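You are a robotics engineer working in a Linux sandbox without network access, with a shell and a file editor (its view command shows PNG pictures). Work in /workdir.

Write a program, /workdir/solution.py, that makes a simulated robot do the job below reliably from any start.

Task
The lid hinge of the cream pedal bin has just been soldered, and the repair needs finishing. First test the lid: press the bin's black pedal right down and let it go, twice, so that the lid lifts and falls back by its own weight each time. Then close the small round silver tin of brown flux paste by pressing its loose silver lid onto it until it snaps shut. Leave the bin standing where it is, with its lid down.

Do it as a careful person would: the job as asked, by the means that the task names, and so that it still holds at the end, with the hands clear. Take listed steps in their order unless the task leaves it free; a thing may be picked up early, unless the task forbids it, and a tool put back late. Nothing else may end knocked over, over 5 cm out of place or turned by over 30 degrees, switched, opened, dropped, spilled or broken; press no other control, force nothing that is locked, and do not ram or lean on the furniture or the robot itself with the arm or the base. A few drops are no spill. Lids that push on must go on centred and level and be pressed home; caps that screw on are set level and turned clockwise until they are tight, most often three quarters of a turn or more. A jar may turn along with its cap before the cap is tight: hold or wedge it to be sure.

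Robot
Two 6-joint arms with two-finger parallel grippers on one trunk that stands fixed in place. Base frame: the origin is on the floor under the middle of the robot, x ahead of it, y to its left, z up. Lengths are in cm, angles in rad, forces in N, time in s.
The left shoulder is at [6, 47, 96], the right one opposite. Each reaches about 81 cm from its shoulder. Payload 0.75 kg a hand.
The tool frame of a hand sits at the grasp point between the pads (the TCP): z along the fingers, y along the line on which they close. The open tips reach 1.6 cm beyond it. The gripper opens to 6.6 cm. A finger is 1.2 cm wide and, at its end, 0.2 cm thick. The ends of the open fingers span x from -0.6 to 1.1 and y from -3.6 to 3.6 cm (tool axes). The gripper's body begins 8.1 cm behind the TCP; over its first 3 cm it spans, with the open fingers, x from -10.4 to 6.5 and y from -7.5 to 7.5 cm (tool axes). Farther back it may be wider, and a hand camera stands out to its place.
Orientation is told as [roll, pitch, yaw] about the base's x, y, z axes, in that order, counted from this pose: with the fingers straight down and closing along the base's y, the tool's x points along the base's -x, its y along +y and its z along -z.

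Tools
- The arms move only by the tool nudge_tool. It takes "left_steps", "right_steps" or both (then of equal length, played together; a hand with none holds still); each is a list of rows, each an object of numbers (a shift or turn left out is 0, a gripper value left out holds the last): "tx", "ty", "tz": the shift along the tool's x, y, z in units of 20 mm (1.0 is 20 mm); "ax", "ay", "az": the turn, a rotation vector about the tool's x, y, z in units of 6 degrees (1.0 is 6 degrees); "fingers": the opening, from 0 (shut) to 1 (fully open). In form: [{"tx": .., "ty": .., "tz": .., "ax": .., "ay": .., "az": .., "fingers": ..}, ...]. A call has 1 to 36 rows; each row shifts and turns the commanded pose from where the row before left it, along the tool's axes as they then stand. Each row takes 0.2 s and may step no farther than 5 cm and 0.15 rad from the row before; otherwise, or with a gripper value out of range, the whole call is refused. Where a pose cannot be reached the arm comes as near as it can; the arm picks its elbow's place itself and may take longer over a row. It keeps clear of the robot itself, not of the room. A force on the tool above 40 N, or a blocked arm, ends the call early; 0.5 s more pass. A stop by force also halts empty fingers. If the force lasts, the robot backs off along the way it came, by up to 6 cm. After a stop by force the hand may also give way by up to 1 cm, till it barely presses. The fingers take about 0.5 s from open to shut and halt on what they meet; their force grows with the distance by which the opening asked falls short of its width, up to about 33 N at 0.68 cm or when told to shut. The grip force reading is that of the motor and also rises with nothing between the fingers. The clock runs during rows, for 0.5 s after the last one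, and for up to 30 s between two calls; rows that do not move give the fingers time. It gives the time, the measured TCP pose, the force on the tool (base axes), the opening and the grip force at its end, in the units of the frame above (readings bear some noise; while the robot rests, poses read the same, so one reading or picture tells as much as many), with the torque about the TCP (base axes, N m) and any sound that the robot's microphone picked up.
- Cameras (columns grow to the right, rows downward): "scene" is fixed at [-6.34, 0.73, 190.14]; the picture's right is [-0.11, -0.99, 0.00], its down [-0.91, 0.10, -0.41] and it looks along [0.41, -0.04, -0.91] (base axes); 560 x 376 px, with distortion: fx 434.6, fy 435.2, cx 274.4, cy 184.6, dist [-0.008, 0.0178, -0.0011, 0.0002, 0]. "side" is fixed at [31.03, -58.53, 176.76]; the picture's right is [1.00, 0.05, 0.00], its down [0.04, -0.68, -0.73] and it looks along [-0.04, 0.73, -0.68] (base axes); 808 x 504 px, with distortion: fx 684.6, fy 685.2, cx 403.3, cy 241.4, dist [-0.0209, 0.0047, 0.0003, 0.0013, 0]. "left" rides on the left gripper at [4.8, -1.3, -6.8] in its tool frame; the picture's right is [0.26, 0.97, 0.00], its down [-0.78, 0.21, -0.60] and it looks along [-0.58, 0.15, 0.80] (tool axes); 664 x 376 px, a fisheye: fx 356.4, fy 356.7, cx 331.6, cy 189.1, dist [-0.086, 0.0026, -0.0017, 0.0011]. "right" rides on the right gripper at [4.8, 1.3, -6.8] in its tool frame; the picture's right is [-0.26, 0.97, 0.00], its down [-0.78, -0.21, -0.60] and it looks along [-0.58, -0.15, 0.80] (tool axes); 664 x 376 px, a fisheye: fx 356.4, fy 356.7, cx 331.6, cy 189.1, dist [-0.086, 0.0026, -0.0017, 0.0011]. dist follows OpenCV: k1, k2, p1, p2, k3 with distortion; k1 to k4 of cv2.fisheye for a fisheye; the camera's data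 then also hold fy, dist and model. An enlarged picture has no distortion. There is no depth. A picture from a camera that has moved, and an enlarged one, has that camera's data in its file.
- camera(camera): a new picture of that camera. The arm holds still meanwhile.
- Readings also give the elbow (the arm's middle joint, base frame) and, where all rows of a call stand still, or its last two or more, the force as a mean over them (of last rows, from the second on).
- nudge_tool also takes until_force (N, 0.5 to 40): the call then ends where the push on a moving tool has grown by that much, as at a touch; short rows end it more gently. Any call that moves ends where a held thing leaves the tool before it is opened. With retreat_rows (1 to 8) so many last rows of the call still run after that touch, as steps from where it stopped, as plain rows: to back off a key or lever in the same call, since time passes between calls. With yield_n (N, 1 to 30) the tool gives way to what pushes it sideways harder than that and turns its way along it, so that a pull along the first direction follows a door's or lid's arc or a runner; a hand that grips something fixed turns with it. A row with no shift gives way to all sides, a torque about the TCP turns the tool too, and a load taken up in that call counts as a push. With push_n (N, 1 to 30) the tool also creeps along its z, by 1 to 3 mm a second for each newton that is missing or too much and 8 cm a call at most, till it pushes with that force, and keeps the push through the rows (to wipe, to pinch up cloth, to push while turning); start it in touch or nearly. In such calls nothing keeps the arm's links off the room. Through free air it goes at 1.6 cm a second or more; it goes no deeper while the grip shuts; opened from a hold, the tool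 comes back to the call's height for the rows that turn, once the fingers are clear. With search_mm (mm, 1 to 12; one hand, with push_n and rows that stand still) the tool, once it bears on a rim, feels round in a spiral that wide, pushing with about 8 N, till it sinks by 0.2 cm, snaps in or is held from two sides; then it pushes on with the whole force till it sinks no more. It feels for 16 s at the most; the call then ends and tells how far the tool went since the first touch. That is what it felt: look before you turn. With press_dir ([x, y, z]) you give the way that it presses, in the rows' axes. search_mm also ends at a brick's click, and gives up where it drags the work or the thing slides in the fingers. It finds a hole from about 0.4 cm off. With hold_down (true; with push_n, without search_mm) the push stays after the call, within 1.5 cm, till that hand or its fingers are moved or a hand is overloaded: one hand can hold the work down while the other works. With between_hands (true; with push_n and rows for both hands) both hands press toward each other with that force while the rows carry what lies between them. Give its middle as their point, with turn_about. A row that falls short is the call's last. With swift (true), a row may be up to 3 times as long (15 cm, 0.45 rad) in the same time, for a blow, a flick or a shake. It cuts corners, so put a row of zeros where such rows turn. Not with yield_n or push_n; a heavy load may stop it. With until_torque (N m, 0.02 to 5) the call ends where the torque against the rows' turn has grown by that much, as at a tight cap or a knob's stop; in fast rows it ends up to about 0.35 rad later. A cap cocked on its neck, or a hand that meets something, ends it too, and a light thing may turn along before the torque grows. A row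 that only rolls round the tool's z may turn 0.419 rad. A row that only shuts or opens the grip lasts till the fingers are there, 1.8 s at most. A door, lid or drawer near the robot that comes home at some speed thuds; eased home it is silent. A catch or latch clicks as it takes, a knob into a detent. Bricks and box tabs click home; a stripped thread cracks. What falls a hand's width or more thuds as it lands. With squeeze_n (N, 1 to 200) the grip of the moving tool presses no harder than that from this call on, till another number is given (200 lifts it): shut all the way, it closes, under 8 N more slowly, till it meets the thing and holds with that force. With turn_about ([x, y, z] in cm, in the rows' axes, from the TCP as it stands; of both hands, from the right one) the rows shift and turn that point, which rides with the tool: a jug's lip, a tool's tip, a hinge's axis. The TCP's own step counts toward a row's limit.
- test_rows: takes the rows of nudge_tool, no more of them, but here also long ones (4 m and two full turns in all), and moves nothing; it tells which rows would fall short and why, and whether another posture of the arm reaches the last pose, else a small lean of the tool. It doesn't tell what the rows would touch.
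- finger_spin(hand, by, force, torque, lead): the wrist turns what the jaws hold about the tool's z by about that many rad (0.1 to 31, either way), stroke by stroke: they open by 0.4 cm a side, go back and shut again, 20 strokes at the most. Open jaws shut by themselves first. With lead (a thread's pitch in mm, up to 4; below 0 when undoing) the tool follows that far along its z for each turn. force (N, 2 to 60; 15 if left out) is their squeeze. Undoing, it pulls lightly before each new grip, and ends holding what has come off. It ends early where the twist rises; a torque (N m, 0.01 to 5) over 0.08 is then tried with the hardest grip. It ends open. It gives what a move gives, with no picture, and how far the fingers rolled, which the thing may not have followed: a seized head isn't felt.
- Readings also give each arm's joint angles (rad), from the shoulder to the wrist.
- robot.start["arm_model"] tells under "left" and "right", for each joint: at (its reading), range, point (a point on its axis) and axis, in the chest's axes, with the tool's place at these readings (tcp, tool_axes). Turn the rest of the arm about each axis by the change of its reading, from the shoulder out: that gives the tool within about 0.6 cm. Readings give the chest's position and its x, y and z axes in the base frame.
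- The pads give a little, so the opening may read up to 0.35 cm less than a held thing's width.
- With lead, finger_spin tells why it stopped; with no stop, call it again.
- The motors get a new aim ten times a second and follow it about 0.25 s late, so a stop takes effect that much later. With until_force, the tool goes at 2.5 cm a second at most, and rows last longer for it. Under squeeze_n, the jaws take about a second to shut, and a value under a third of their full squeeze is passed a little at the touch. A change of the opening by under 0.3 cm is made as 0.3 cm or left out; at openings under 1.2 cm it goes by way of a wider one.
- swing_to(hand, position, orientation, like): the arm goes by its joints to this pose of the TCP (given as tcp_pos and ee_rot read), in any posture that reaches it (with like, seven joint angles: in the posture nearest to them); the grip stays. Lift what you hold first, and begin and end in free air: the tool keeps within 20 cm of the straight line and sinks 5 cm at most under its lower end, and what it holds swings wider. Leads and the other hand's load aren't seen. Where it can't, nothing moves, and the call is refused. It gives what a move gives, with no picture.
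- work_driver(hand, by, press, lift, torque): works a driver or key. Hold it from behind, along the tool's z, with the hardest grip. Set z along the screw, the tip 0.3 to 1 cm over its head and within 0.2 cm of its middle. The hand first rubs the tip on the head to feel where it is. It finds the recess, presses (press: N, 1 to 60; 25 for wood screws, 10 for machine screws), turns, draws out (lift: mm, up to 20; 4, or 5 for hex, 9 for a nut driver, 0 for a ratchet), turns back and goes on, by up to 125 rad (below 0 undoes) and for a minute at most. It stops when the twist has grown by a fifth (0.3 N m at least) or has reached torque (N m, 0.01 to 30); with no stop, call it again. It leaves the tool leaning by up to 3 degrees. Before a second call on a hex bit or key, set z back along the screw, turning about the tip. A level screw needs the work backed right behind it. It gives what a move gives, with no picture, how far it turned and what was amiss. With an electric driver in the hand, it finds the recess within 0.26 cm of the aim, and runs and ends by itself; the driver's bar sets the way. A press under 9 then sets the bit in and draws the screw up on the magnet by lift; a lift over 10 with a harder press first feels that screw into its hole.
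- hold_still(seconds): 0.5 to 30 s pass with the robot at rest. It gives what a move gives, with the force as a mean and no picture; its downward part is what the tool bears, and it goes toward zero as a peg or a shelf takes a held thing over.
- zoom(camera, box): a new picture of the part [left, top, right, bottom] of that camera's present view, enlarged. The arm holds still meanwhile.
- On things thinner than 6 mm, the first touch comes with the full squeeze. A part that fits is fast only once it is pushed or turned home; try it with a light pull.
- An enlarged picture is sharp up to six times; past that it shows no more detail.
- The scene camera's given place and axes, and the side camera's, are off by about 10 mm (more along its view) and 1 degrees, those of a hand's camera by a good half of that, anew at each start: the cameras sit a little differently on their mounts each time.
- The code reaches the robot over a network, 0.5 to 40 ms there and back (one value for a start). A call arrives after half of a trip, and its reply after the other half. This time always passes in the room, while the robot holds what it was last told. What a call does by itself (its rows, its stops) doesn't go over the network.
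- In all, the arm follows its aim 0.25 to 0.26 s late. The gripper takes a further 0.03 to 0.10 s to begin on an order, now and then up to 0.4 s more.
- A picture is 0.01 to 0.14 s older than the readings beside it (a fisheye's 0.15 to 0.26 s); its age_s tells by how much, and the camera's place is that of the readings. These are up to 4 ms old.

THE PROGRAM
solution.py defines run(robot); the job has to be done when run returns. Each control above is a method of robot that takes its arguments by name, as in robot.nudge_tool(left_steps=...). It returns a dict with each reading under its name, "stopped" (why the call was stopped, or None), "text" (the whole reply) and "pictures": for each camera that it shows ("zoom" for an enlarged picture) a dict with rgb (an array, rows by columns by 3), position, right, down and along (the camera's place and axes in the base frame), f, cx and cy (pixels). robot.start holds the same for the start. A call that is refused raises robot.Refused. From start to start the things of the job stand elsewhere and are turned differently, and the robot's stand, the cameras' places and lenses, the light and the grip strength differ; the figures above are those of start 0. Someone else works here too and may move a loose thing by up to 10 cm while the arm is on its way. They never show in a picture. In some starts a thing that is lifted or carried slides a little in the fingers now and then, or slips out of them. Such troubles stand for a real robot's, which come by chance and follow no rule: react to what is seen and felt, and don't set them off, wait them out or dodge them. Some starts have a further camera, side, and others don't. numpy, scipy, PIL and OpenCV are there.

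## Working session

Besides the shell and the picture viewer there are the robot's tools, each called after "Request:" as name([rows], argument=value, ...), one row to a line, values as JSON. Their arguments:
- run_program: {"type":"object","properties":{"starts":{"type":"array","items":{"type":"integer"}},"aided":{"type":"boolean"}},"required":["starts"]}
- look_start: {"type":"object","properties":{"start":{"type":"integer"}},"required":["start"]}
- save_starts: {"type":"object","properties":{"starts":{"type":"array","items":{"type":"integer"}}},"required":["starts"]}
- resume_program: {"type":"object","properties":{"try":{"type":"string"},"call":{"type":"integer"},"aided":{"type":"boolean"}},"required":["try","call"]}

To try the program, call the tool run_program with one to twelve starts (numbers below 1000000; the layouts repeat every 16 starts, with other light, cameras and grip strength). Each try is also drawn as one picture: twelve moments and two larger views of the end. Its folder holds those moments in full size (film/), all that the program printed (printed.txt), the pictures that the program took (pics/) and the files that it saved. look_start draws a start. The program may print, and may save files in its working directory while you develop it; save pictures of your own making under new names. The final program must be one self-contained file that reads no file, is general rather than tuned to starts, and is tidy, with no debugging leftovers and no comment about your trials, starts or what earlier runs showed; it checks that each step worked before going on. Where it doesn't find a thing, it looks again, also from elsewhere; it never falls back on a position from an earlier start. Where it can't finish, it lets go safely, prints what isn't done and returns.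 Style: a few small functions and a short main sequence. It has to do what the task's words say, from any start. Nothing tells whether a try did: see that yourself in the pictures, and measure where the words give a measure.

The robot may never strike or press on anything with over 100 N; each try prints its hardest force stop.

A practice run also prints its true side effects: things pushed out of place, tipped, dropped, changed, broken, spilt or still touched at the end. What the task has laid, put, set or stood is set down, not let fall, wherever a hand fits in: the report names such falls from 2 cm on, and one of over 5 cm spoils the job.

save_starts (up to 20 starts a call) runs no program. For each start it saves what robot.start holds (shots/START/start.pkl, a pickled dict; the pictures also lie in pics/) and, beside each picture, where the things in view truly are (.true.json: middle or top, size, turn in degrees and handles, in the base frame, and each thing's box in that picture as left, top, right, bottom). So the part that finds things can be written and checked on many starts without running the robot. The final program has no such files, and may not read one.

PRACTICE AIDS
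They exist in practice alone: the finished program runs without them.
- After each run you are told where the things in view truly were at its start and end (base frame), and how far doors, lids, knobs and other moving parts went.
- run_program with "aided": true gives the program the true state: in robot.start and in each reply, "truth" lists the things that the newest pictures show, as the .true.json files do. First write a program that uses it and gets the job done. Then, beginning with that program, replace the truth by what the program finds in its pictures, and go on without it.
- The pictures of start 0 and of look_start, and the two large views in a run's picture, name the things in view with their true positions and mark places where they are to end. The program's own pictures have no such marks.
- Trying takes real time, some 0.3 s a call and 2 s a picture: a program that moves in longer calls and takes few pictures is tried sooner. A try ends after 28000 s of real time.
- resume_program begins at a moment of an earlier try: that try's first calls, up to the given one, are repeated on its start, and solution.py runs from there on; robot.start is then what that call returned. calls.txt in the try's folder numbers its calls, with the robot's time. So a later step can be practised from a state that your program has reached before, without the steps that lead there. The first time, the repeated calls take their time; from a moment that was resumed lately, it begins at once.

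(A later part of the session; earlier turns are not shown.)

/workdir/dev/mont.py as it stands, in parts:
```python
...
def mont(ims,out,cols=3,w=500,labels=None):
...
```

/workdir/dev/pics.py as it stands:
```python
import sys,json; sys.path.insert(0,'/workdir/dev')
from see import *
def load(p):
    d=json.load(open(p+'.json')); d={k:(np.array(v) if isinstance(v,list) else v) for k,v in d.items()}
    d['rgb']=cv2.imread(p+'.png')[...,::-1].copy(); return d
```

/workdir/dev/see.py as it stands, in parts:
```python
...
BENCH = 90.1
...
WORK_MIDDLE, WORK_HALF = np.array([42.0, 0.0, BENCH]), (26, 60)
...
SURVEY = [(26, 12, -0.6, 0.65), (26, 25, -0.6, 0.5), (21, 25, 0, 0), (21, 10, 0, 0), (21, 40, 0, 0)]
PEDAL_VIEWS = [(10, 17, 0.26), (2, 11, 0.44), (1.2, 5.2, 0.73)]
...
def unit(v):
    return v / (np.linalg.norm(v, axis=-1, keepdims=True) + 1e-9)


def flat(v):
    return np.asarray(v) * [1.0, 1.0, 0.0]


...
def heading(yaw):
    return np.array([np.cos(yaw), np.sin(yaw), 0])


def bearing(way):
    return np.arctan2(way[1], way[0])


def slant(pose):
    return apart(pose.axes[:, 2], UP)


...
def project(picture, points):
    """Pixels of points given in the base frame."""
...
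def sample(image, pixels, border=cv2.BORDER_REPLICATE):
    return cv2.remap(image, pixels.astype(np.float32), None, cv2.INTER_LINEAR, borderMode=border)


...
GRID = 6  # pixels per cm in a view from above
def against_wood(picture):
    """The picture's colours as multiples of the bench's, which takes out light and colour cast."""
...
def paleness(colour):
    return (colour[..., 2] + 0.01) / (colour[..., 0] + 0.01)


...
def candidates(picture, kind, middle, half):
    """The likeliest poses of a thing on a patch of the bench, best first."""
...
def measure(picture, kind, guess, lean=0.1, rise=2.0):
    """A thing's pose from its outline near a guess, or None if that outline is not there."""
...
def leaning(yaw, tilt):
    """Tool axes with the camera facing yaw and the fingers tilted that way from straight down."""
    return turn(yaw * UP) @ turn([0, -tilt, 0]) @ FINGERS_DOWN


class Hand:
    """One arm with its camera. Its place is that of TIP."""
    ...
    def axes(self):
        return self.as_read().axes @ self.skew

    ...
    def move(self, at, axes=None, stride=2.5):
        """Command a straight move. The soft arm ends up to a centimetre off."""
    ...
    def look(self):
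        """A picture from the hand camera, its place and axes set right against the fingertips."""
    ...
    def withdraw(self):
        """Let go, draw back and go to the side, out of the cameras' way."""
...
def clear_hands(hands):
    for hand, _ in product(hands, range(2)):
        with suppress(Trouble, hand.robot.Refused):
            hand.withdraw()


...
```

View /workdir/dev/m0.png

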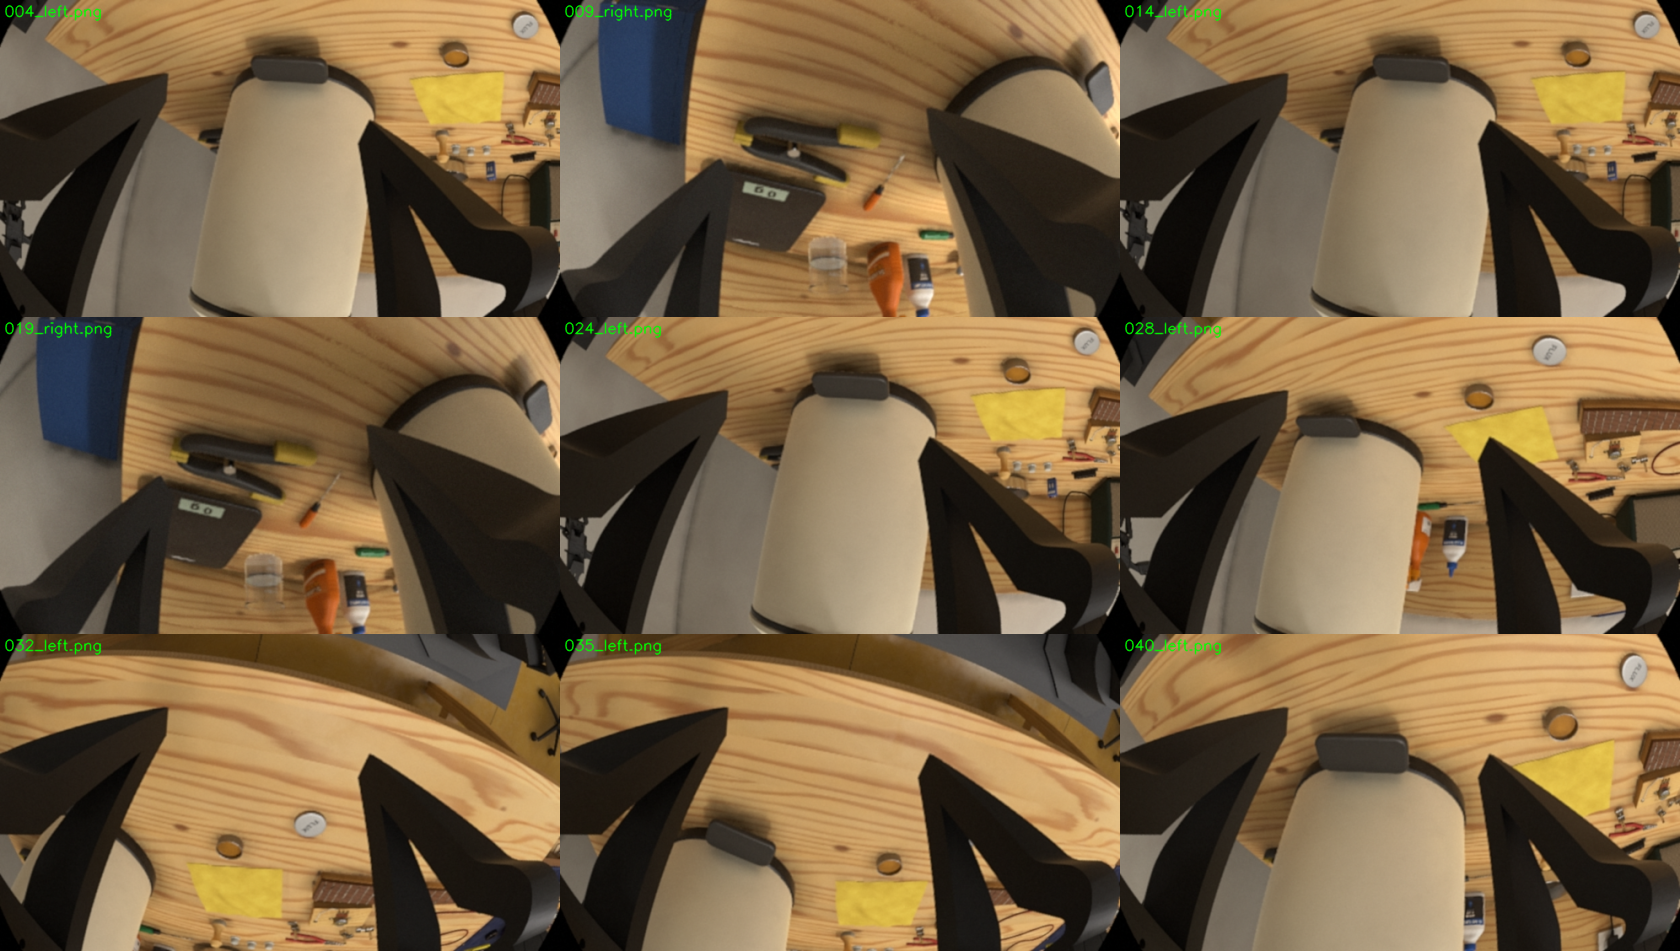

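```bash
cd /workdir && cat > dev/t9.py <<'EOF'
import sys,glob,pickle; sys.path.insert(0,'dev')
from pics import *; from mont import mont
np.set_printoptions(precision=2,suppress=True,linewidth=200)
P=[(load('runs/013_start102/pics/'+n),[45.5,1.9]) for n in('004_left','024_left','028_left')]
for d in ('012_start2','012_start20','012_start31'):
    L=[e for e in pickle.load(open(f'runs/{d}/log.pkl','rb')) if e['kind']=='pedal' and 'half' in e]
    P+=[(e['pic'],None) for e in L[:1]]
ims=[]
for pic,t in P:
    print('--')
    for g in candidates(pic,'pedal',WORK_MIDDLE,WORK_HALF):
        r=measure(pic,'pedal',g); print(g.at,round(np.degrees(bearing(g.axes[:,0]))),round(candidates.score,2),measure.last[0].at,round(slant(measure.last[0]),2),round(measure.last[1],2))
    x, y = np.mgrid[-26:26:1 / GRID, -60:60:1 / GRID]
    spots = np.stack([42 + x, y, 0 * x + BENCH + 4.4], -1)
    c=sample(against_wood(pic),project(pic,spots))
    ims+=[np.uint8(np.clip(c[...,::-1]*128,0,255)),np.uint8(255*np.clip((paleness(c)-1.1)/.2,0,1))]
mont(ims,'dev/m0.png',2,720)
EOF
python3 dev/t9.py
```

```text
--
[67.83 12.   94.5 ] 105 0.4 [67.72 12.45 94.28] 0.06 0.44
[ 16.   -26.33  94.5 ] -165 0.3 [ 16.73 -25.71  94.43] 0.09 0.62
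[44.33  2.83 94.5 ] 180 0.26 [45.38  2.77 94.42] 0.04 0.66
[ 16.  -21.5  94.5] -165 0.17 [ 16.62 -22.06  96.27] 0.04 0.63
[ 63.67 -21.5   94.5 ] -135 0.15 [ 64.85 -22.73  94.3 ] 0.09 0.84
--
[67.83 11.67 94.5 ] 105 0.31 [67.8  12.14 94.24] 0.06 0.4
[ 16.   -26.17  94.5 ] -165 0.28 [ 16.73 -25.76  94.47] 0.06 0.61
[44.33  2.67 94.5 ] 180 0.28 [45.33  2.77 94.41] 0.04 0.67
[ 16.  -21.5  94.5] -165 0.17 [ 16.65 -22.14  96.21] 0.04 0.63
--
[43.83  4.67 94.5 ] 180 0.31 [44.76  4.5  94.44] 0.04 0.63
[ 16.  -20.5  94.5] -165 0.26 [ 17.06 -19.09  95.07] 0.03 0.74
[16.  -4.  94.5] 165 0.17 [16.71 -4.6  96.43] 0.07 0.54
--
[41.83 -6.   94.5 ] 180 0.36 [42.77 -6.02 94.48] 0.07 0.64
--
[42.83 -2.67 94.5 ] 180 0.34 [42.15 -1.88 95.3 ] 0.11 0.62
[ 16.   -31.17  94.5 ] -165 0.25 [ 16.31 -31.    94.54] 0.02 0.61
--
[ 16.   -31.33  94.5 ] 180 0.26 [ 16.1  -30.8   94.31] 0.1 0.49
[47.33 -1.   94.5 ] 150 0.2 [46.91 -0.25 95.49] 0.05 0.69
```

View /workdir/dev/m0.png

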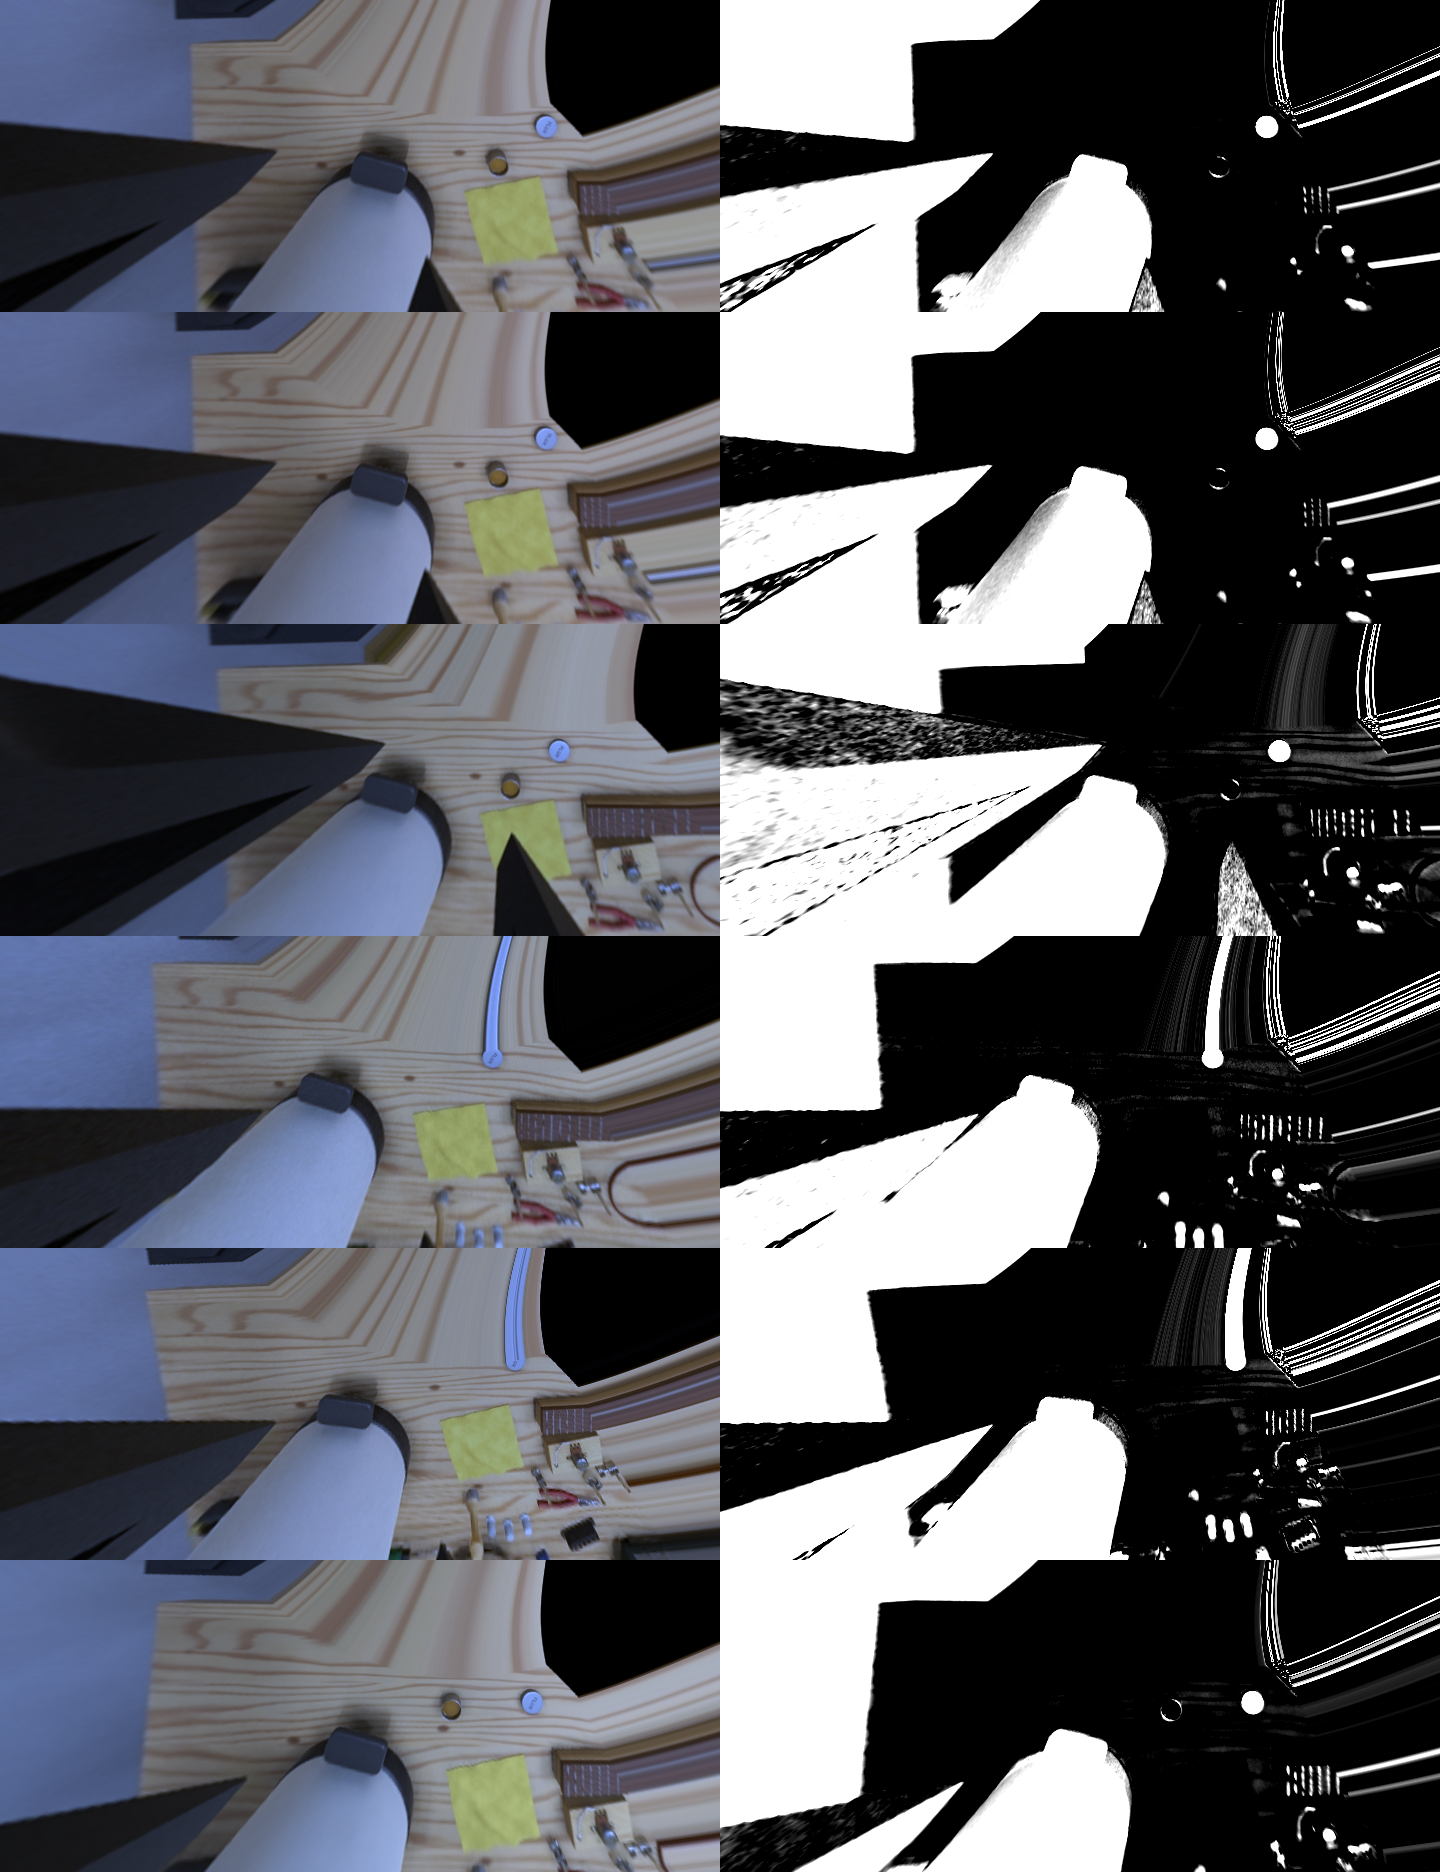

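```bash
cd /workdir && cp solution.py dev/fallback_013.py && cat > dev/collect.py <<'EOF'
import sys,pickle; sys.path.insert(0,'/workdir/dev')
import wrap,see
from see import *
def main(robot):
    hands=[Hand(robot,'left'),Hand(robot,'right')];clear_hands(hands);D=[]
    for h,n in zip(hands,(5,4)):
        for i,(x,y,yaw,tilt) in enumerate(SURVEY[:n]+[(29,10,-0.5,0.2)]):
            h.move(np.array([x,y*h.sign,BENCH+21]),leaning(yaw*h.sign,tilt),stride=4);D.append((f'{h.side[0]}{i}',h.look()))
        h.withdraw()
    h=hands[0];p=np.array(wrap.T['pedal']['centre'])+[0,0,.5]
    yaw=bearing(0.75*unit(flat(p-h.shoulder))+heading(-.26))
    for i,(back,away,tilt) in enumerate(PEDAL_VIEWS):
        axes=leaning(yaw,tilt);h.move(p+axes@[back,0,-away],axes);D.append((f'p{i}',h.look()))
    h.withdraw()
    pickle.dump((D,wrap.T),open('views.pkl','wb'))
def run(robot): wrap.run(robot,main)
EOF
cp dev/collect.py solution.py
```

```text
(no output)
```

Request:
run_program(starts=[40,41,42,44,45,46,47,48,49,51], aided=true)

```text
start 40: the program ran to its end; ended at 56 s after 50 calls; force stops 0; side effects: none; picture: runs/014_start40/film.png
truly, at the start (base frame, cm): pedal middle [50.5, -3.1, 94.0], turned to -0.0 degrees (shut 0.0, open 6.0); flux tin middle [39.0, 17.4, 90.8], turned 180.0 degrees; flux tin lid middle [46.0, 28.0, 90.4], turned -90.0 degrees; white jig wire middle [64.9, 36.3, 92.0], turned to 12.0 degrees (shut -8.0, open 22.0); yellow polishing cloth middle [65.3, 20.7, 90.2], its own corners [[56.3, 26.6, 90.2], [59.2, 11.5, 90.3], [74.0, 15.3, 90.4], [71.3, 29.9, 90.3]], 97% lying open; potentiometer wiring jig middle [66.5, 40.0, 91.6], turned -81.0 degrees; loose guitar neck middle [57.4, 61.5, 91.2], turned -89.0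 degrees
truly, at the end (base frame, cm): pedal middle [50.5, -3.1, 94.0], turned to -0.0 degrees (shut 0.0, open 6.0); flux tin middle [39.0, 17.4, 90.8], turned 180.0 degrees; flux tin lid middle [46.0, 28.0, 90.4], turned -90.0 degrees; loose guitar neck middle [57.4, 61.5, 91.2], turned -89.0 degrees; white jig wire middle [64.9, 36.3, 92.0], turned to 12.0 degrees (shut -8.0, open 22.0); potentiometer wiring jig middle [66.5, 40.0, 91.6], turned -81.0 degrees
truly, parts that move: pedal turns from 0 (shut) to 6 (open) degrees: -0 at the start, -0 to -0 on the way, -0 at the end; white jig wire turns from -8 (shut) to 22 (open) degrees: 12 at the start, 12 to 12 on the way, 12 at the end; pedal bin lid turns from 0 (shut) to 94 (open) degrees: -0 at the start, -0 to -0 on the way, -0 at the end

start 41: the program ran to its end; ended at 60 s after 51 calls; force stops 0; side effects: none; picture: runs/014_start41/film.png
truly, at the start (base frame, cm): pedal middle [50.5, -3.1, 94.0], turned to -0.0 degrees (shut 0.0, open 6.0); flux tin middle [38.5, 21.4, 90.8], turned -163.0 degrees; flux tin lid middle [46.0, 28.0, 90.4], turned -90.0 degrees; pedal bin middle [65.0, -7.0, 107.3], turned -105.0 degrees; pedal bin lid middle [64.9, -7.0, 126.4], turned to -0.0 degrees (shut 0.0, open 94.0); yellow polishing cloth middle [65.3, 20.7, 90.2], its own corners [[56.3, 26.6, 90.2], [59.3, 11.4, 90.3], [74.0, 15.3, 90.4], [71.3, 29.9, 90.3]], 97% lying open; potentiometer wiring jig middle [66.5, 40.0, 91.6], turned -81.0 degrees; loose guitar neck middle [57.4, 61.5, 91.2], turned -89.0 degrees
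truly, at the end (base frame, cm): pedal middle [50.5, -3.1, 94.0], turned to -0.0 degrees (shut 0.0, open 6.0); flux tin middle [38.5, 21.4, 90.8], turned -163.0 degrees; flux tin lid middle [46.0, 28.0, 90.4], turned -90.0 degrees; loose guitar neck middle [57.4, 61.5, 91.2], turned -89.0 degrees
truly, parts that move: pedal turns from 0 (shut) to 6 (open) degrees: -0 at the start, -0 to -0 on the way, -0 at the end; pedal bin lid turns from 0 (shut) to 94 (open) degrees: -0 at the start, -0 to -0 on the way, -0 at the end; white jig wire turns from -8 (shut) to 22 (open) degrees: 12 at the start, 12 to 12 on the way, 12 at the end

start 42: the program ran to its end; ended at 55 s after 50 calls; force stops 0; side effects: none; picture: runs/014_start42/film.png
truly, at the start (base frame, cm): pedal middle [45.5, 1.9, 94.0], turned to -0.0 degrees (shut 0.0, open 6.0); flux tin middle [46.0, 26.5, 90.8], turned 156.0 degrees; flux tin lid middle [41.0, 33.0, 90.4], turned -90.0 degrees; white jig wire middle [59.9, 41.3, 92.0], turned to 12.0 degrees (shut -8.0, open 22.0); yellow polishing cloth middle [60.3, 25.7, 90.2], its own corners [[51.3, 31.6, 90.2], [54.2, 16.5, 90.3], [69.0, 20.3, 90.4], [66.3, 34.9, 90.3]], 97% lying open; potentiometer wiring jig middle [61.5, 45.0, 91.6], turned -81.0 degrees; spare machine head middle [68.6, 38.0, 91.7], turned -150.0 degrees; loose guitar neck middle [52.4, 66.5, 91.2], turned -89.0 degrees; felt wax dauber middle [73.0, 23.0, 93.1], turned -90.0 degrees; spare machine head middle [67.9, 53.5, 91.7], turned -70.0 degrees; spare machine head middle [70.7, 50.3, 91.7], turned 50.0 degrees
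truly, at the end (base frame, cm): pedal middle [45.5, 1.9, 94.0], turned to -0.0 degrees (shut 0.0, open 6.0); flux tin middle [46.0, 26.5, 90.8], turned 156.0 degrees; flux tin lid middle [41.0, 33.0, 90.4], turned -90.0 degrees; loose guitar neck middle [52.4, 66.5, 91.2], turned -89.0 degrees; white jig wire middle [59.9, 41.3, 92.0], turned to 12.0 degrees (shut -8.0, open 22.0); potentiometer wiring jig middle [61.5, 45.0, 91.6], turned -81.0 degrees
truly, parts that move: pedal turns from 0 (shut) to 6 (open) degrees: -0 at the start, -0 to -0 on the way, -0 at the end; white jig wire turns from -8 (shut) to 22 (open) degrees: 12 at the start, 12 to 12 on the way, 12 at the end; pedal bin lid turns from 0 (shut) to 94 (open) degrees: -0 at the start, -0 to -0 on the way, -0 at the end

start 44: the program ran to its end; ended at 56 s after 50 calls; force stops 0; side effects: none; picture: runs/014_start44/film.png
truly, at the start (base frame, cm): pedal middle [45.5, -3.1, 94.0], turned to -0.0 degrees (shut 0.0, open 6.0); flux tin middle [34.3, 20.7, 90.8], turned -101.0 degrees; flux tin lid middle [41.0, 28.0, 90.4], turned -90.0 degrees; white jig wire middle [59.9, 36.3, 92.0], turned to 12.0 degrees (shut -8.0, open 22.0); yellow polishing cloth middle [60.3, 20.7, 90.2], its own corners [[51.3, 26.6, 90.2], [54.2, 11.5, 90.3], [69.0, 15.3, 90.4], [66.3, 29.9, 90.3]], 97% lying open; potentiometer wiring jig middle [61.5, 40.0, 91.6], turned -81.0 degrees; loose guitar neck middle [52.4, 61.5, 91.2], turned -89.0 degrees; spare machine head middle [68.6, 33.0, 91.7], turned -150.0 degrees; spare machine head middle [67.9, 48.5, 91.7], turned -70.0 degrees; spare machine head middle [70.7, 45.3, 91.7], turned 50.0 degrees; felt wax dauber middle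 [73.0, 18.0, 93.1], turned -90.0 degrees; red pliers handle middle [74.1, 39.5, 90.5], turned to -0.0 degrees (shut 0.0, open 32.0)
truly, at the end (base frame, cm): pedal middle [45.5, -3.1, 94.0], turned to -0.0 degrees (shut 0.0, open 6.0); flux tin middle [34.3, 20.7, 90.8], turned -101.0 degrees; flux tin lid middle [41.0, 28.0, 90.4], turned -90.0 degrees; loose guitar neck middle [52.4, 61.5, 91.2], turned -89.0 degrees; white jig wire middle [59.9, 36.3, 92.0], turned to 12.0 degrees (shut -8.0, open 22.0); potentiometer wiring jig middle [61.5, 40.0, 91.6], turned -81.0 degrees
truly, parts that move: pedal turns from 0 (shut) to 6 (open) degrees: -0 at the start, -0 to -0 on the way, -0 at the end; white jig wire turns from -8 (shut) to 22 (open) degrees: 12 at the start, 12 to 12 on the way, 12 at the end; red pliers handle turns from 0 (shut) to 32 (open) degrees: -0 at the start, -0 to -0 on the way, -0 at the end; pedal bin lid turns from 0 (shut) to 94 (open) degrees: -0 at the start, -0 to -0 on the way, -0 at the end

start 45: the program ran to its end; ended at 57 s after 50 calls; force stops 0; side effects: none; picture: runs/014_start45/film.png
truly, at the start (base frame, cm): pedal middle [45.5, -3.1, 94.0], turned to -0.0 degrees (shut 0.0, open 6.0); flux tin middle [31.4, 20.2, 90.8], turned -112.0 degrees; flux tin lid middle [41.0, 28.0, 90.4], turned -90.0 degrees; white jig wire middle [59.9, 36.3, 92.0], turned to 12.0 degrees (shut -8.0, open 22.0); loose guitar neck middle [52.4, 61.5, 91.2], turned -89.0 degrees; potentiometer wiring jig middle [61.5, 40.0, 91.6], turned -81.0 degrees; spare machine head middle [67.9, 48.5, 91.7], turned -70.0 degrees; yellow polishing cloth middle [60.3, 20.7, 90.2], its own corners [[51.3,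 26.6, 90.2], [54.2, 11.5, 90.3], [69.0, 15.3, 90.4], [66.3, 29.9, 90.3]], 97% lying open; spare machine head middle [68.6, 33.0, 91.7], turned -150.0 degrees; spare machine head middle [70.7, 45.3, 91.7], turned 50.0 degrees; red pliers handle middle [74.1, 39.5, 90.5], turned to -0.0 degrees (shut 0.0, open 32.0); red pliers middle [75.7, 40.0, 90.5], turned -98.0 degrees; felt wax dauber middle [73.0, 18.0, 93.1], turned -90.0 degrees
truly, at the end (base frame, cm): pedal middle [45.5, -3.1, 94.0], turned to -0.0 degrees (shut 0.0, open 6.0); flux tin middle [31.4, 20.2, 90.8], turned -112.0 degrees; flux tin lid middle [41.0, 28.0, 90.4], turned -90.0 degrees; loose guitar neck middle [52.4, 61.5, 91.2], turned -89.0 degrees; white jig wire middle [59.9, 36.3, 92.0], turned to 12.0 degrees (shut -8.0, open 22.0); potentiometer wiring jig middle [61.5, 40.0, 91.6], turned -81.0 degrees
truly, parts that move: pedal turns from 0 (shut) to 6 (open) degrees: -0 at the start, -0 to -0 on the way, -0 at the end; white jig wire turns from -8 (shut) to 22 (open) degrees: 12 at the start, 12 to 12 on the way, 12 at the end; red pliers handle turns from 0 (shut) to 32 (open) degrees: -0 at the start, -0 to -0 on the way, -0 at the end; pedal bin lid turns from 0 (shut) to 94 (open) degrees: -0 at the start, -0 to -0 on the way, -0 at the end

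start 46: the program ran to its end; ended at 61 s after 51 calls; force stops 0; side effects: none; picture: runs/014_start46/film.png
truly, at the start (base frame, cm): pedal middle [45.5, -8.1, 94.0], turned to -0.0 degrees (shut 0.0, open 6.0); flux tin middle [31.7, 11.9, 90.8], turned 46.0 degrees; flux tin lid middle [41.0, 23.0, 90.4], turned -90.0 degrees; pedal bin middle [60.0, -12.0, 107.3], turned -105.0 degrees; pedal bin lid middle [59.9, -12.0, 126.4], turned to -0.0 degrees (shut 0.0, open 94.0); yellow polishing cloth middle [60.3, 15.7, 90.2], its own corners [[51.3, 21.6, 90.2], [54.2, 6.5, 90.3], [69.0, 10.3, 90.4], [66.3, 24.9, 90.3]], 97% lying open; potentiometer wiring jig middle [61.5, 35.0, 91.6], turned -81.0 degrees
truly, at the end (base frame, cm): pedal middle [45.5, -8.1, 94.0], turned to -0.0 degrees (shut 0.0, open 6.0); flux tin middle [31.7, 11.9, 90.8], turned 46.0 degrees; loose guitar neck middle [52.4, 56.5, 91.2], turned -89.0 degrees; flux tin lid middle [41.0, 23.0, 90.4], turned -90.0 degrees; white jig wire middle [59.9, 31.3, 92.0], turned to 12.0 degrees (shut -8.0, open 22.0); potentiometer wiring jig middle [61.5, 35.0, 91.6], turned -81.0 degrees
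truly, parts that move: pedal turns from 0 (shut) to 6 (open) degrees: -0 at the start, -0 to -0 on the way, -0 at the end; pedal bin lid turns from 0 (shut) to 94 (open) degrees: -0 at the start, -0 to -0 on the way, -0 at the end; white jig wire turns from -8 (shut) to 22 (open) degrees: 12 at the start, 12 to 12 on the way, 12 at the end

start 47: the program ran to its end; ended at 56 s after 50 calls; force stops 0; side effects: none; picture: runs/014_start47/film.png
truly, at the start (base frame, cm): pedal middle [45.5, 1.9, 94.0], turned to -0.0 degrees (shut 0.0, open 6.0); flux tin middle [41.6, 17.2, 90.8], turned 160.0 degrees; flux tin lid middle [41.0, 33.0, 90.4], turned -90.0 degrees; yellow polishing cloth middle [60.3, 25.7, 90.2], its own corners [[51.3, 31.6, 90.2], [54.2, 16.5, 90.3], [69.0, 20.3, 90.4], [66.3, 34.9, 90.3]], 97% lying open; white jig wire middle [59.9, 41.3, 92.0], turned to 12.0 degrees (shut -8.0, open 22.0); potentiometer wiring jig middle [61.5, 45.0, 91.6], turned -81.0 degrees; pedal bin middle [60.0, -2.0, 107.3], turned -105.0 degrees; spare machine head middle [68.6, 38.0, 91.7], turned -150.0 degrees; pedal bin lid middle [59.9, -2.0, 126.4], turned to -0.0 degrees (shut 0.0, open 94.0)
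truly, at the end (base frame, cm): pedal middle [45.5, 1.9, 94.0], turned to -0.0 degrees (shut 0.0, open 6.0); flux tin middle [41.6, 17.2, 90.8], turned 160.0 degrees; flux tin lid middle [41.0, 33.0, 90.4], turned -90.0 degrees; loose guitar neck middle [52.4, 66.5, 91.2], turned -89.0 degrees; white jig wire middle [59.9, 41.3, 92.0], turned to 12.0 degrees (shut -8.0, open 22.0); potentiometer wiring jig middle [61.5, 45.0, 91.6], turned -81.0 degrees; yellow polishing cloth middle [60.3, 25.7, 90.2], its own corners [[51.3, 31.6, 90.2], [54.2, 16.5, 90.3], [69.0, 20.3, 90.4], [66.3, 34.9, 90.3]], 97% lying open
truly, parts that move: pedal turns from 0 (shut) to 6 (open) degrees: -0 at the start, -0 to -0 on the way, -0 at the end; white jig wire turns from -8 (shut) to 22 (open) degrees: 12 at the start, 12 to 12 on the way, 12 at the end; pedal bin lid turns from 0 (shut) to 94 (open) degrees: -0 at the start, -0 to -0 on the way, -0 at the end

start 48: the program ran to its end; ended at 57 s after 50 calls; force stops 0; side effects: none; picture: runs/014_start48/film.png
truly, at the start (base frame, cm): pedal middle [45.5, 1.9, 94.0], turned to -0.0 degrees (shut 0.0, open 6.0); flux tin middle [32.0, 12.7, 90.8], turned -109.0 degrees; flux tin lid middle [41.0, 33.0, 90.4], turned -90.0 degrees; white jig wire middle [59.9, 41.3, 92.0], turned to 12.0 degrees (shut -8.0, open 22.0); yellow polishing cloth middle [60.3, 25.7, 90.2], its own corners [[51.3, 31.6, 90.2], [54.2, 16.5, 90.3], [69.0, 20.3, 90.4], [66.3, 34.9, 90.3]], 97% lying open
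truly, at the end (base frame, cm): pedal middle [45.5, 1.9, 94.0], turned to -0.0 degrees (shut 0.0, open 6.0); flux tin middle [32.0, 12.7, 90.8], turned -109.0 degrees; flux tin lid middle [41.0, 33.0, 90.4], turned -90.0 degrees; loose guitar neck middle [52.4, 66.5, 91.2], turned -89.0 degrees; white jig wire middle [59.9, 41.3, 92.0], turned to 12.0 degrees (shut -8.0, open 22.0); potentiometer wiring jig middle [61.5, 45.0, 91.6], turned -81.0 degrees; yellow polishing cloth middle [60.3, 25.7, 90.2], its own corners [[51.3, 31.6, 90.2], [54.2, 16.5, 90.3], [69.0, 20.3, 90.4], [66.3, 34.9, 90.3]], 97% lying open
truly, parts that move: pedal turns from 0 (shut) to 6 (open) degrees: -0 at the start, -0 to -0 on the way, -0 at the end; white jig wire turns from -8 (shut) to 22 (open) degrees: 12 at the start, 12 to 12 on the way, 12 at the end; pedal bin lid turns from 0 (shut) to 94 (open) degrees: -0 at the start, -0 to -0 on the way, -0 at the end

start 49: the program ran to its end; ended at 59 s after 51 calls; force stops 0; side effects: none; picture: runs/014_start49/film.png
truly, at the start (base frame, cm): pedal middle [45.5, -3.1, 94.0], turned to -0.0 degrees (shut 0.0, open 6.0); flux tin middle [28.4, 17.5, 90.8], turned 101.0 degrees; flux tin lid middle [41.0, 28.0, 90.4], turned -90.0 degrees; pedal bin middle [60.0, -7.0, 107.3], turned -105.0 degrees; pedal bin lid middle [59.9, -7.0, 126.4], turned to -0.0 degrees (shut 0.0, open 94.0); white jig wire middle [59.9, 36.3, 92.0], turned to 12.0 degrees (shut -8.0, open 22.0); yellow polishing cloth middle [60.3, 20.7, 90.2], its own corners [[51.3, 26.6, 90.2], [54.3, 11.4, 90.3], [69.0, 15.3, 90.4], [66.3, 29.9, 90.3]], 97% lying open; potentiometer wiring jig middle [61.5, 40.0, 91.6], turned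 -81.0 degrees; loose guitar neck middle [52.4, 61.5, 91.2], turned -89.0 degrees
truly, at the end (base frame, cm): pedal middle [45.5, -3.1, 94.0], turned to -0.0 degrees (shut 0.0, open 6.0); flux tin middle [28.4, 17.5, 90.8], turned 101.0 degrees; flux tin lid middle [41.0, 28.0, 90.4], turned -90.0 degrees; loose guitar neck middle [52.4, 61.5, 91.2], turned -89.0 degrees; white jig wire middle [59.9, 36.3, 92.0], turned to 12.0 degrees (shut -8.0, open 22.0); potentiometer wiring jig middle [61.5, 40.0, 91.6], turned -81.0 degrees
truly, parts that move: pedal turns from 0 (shut) to 6 (open) degrees: -0 at the start, -0 to -0 on the way, -0 at the end; pedal bin lid turns from 0 (shut) to 94 (open) degrees: -0 at the start, -0 to -0 on the way, -0 at the end; white jig wire turns from -8 (shut) to 22 (open) degrees: 12 at the start, 12 to 12 on the way, 12 at the end

start 51: the program ran to its end; ended at 60 s after 51 calls; force stops 0; side effects: none; picture: runs/014_start51/film.png
truly, at the start (base frame, cm): pedal middle [50.5, -8.1, 94.0], turned to -0.0 degrees (shut 0.0, open 6.0); flux tin middle [41.8, 7.8, 90.8], turned 98.0 degrees; flux tin lid middle [46.0, 23.0, 90.4], turned -90.0 degrees; white jig wire middle [64.9, 31.3, 92.0], turned to 12.0 degrees (shut -8.0, open 22.0); yellow polishing cloth middle [65.3, 15.7, 90.2], its own corners [[56.3, 21.6, 90.2], [59.2, 6.5, 90.3], [74.0, 10.3, 90.4], [71.3, 24.9, 90.3]], 97% lying open; potentiometer wiring jig middle [66.5, 35.0, 91.6], turned -81.0 degrees; loose guitar neck middle [57.4, 56.5, 91.2], turned -89.0 degrees; spare machine head middle [73.6, 28.0, 91.7], turned -150.0 degrees
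truly, at the end (base frame, cm): pedal middle [50.5, -8.1, 94.0], turned to -0.0 degrees (shut 0.0, open 6.0); flux tin middle [41.8, 7.8, 90.8], turned 98.0 degrees; loose guitar neck middle [57.4, 56.5, 91.2], turned -89.0 degrees; flux tin lid middle [46.0, 23.0, 90.4], turned -90.0 degrees; white jig wire middle [64.9, 31.3, 92.0], turned to 12.0 degrees (shut -8.0, open 22.0)
truly, parts that move: pedal turns from 0 (shut) to 6 (open) degrees: -0 at the start, -0 to -0 on the way, -0 at the end; white jig wire turns from -8 (shut) to 22 (open) degrees: 12 at the start, 12 to 12 on the way, 12 at the end; pedal bin lid turns from 0 (shut) to 94 (open) degrees: -0 at the start, -0 to -0 on the way, -0 at the end
```

```bash
cd /workdir && cp dev/fallback_013.py solution.py && cat > dev/t10.py <<'EOF'
import sys,glob,pickle; sys.path.insert(0,'dev')
from see import *; from mont import mont
np.set_printoptions(precision=2,suppress=True,linewidth=200)
ims=[];lab=[]
for d in sorted(glob.glob('runs/014_*')):
    D,T=pickle.load(open(d+'/views.pkl','rb'));p=np.array(T['pedal']['centre'])
    for n,pic in D:
        if n not in('l0','l3','l5','r0','p0','p2'): continue
        x, y = np.mgrid[-10:12:1 / GRID, -11:11:1 / GRID]
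        spots = np.stack([p[0] + x, p[1]+y, 0 * x + BENCH + 4.4], -1)
        c=sample(cv2.GaussianBlur(against_wood(pic),(0,0),1),project(pic,spots))
        ims+=[np.uint8(np.clip(c[...,::-1]*150,0,255)),cv2.applyColorMap(np.uint8(255*np.clip((paleness(c)-.8)/1.2,0,1)),cv2.COLORMAP_JET)];lab+=[d[-2:]+n,'']
mont(ims,'dev/m0.png',12,132,lab)
EOF
python3 dev/t10.py
```

```text
(no output)
```

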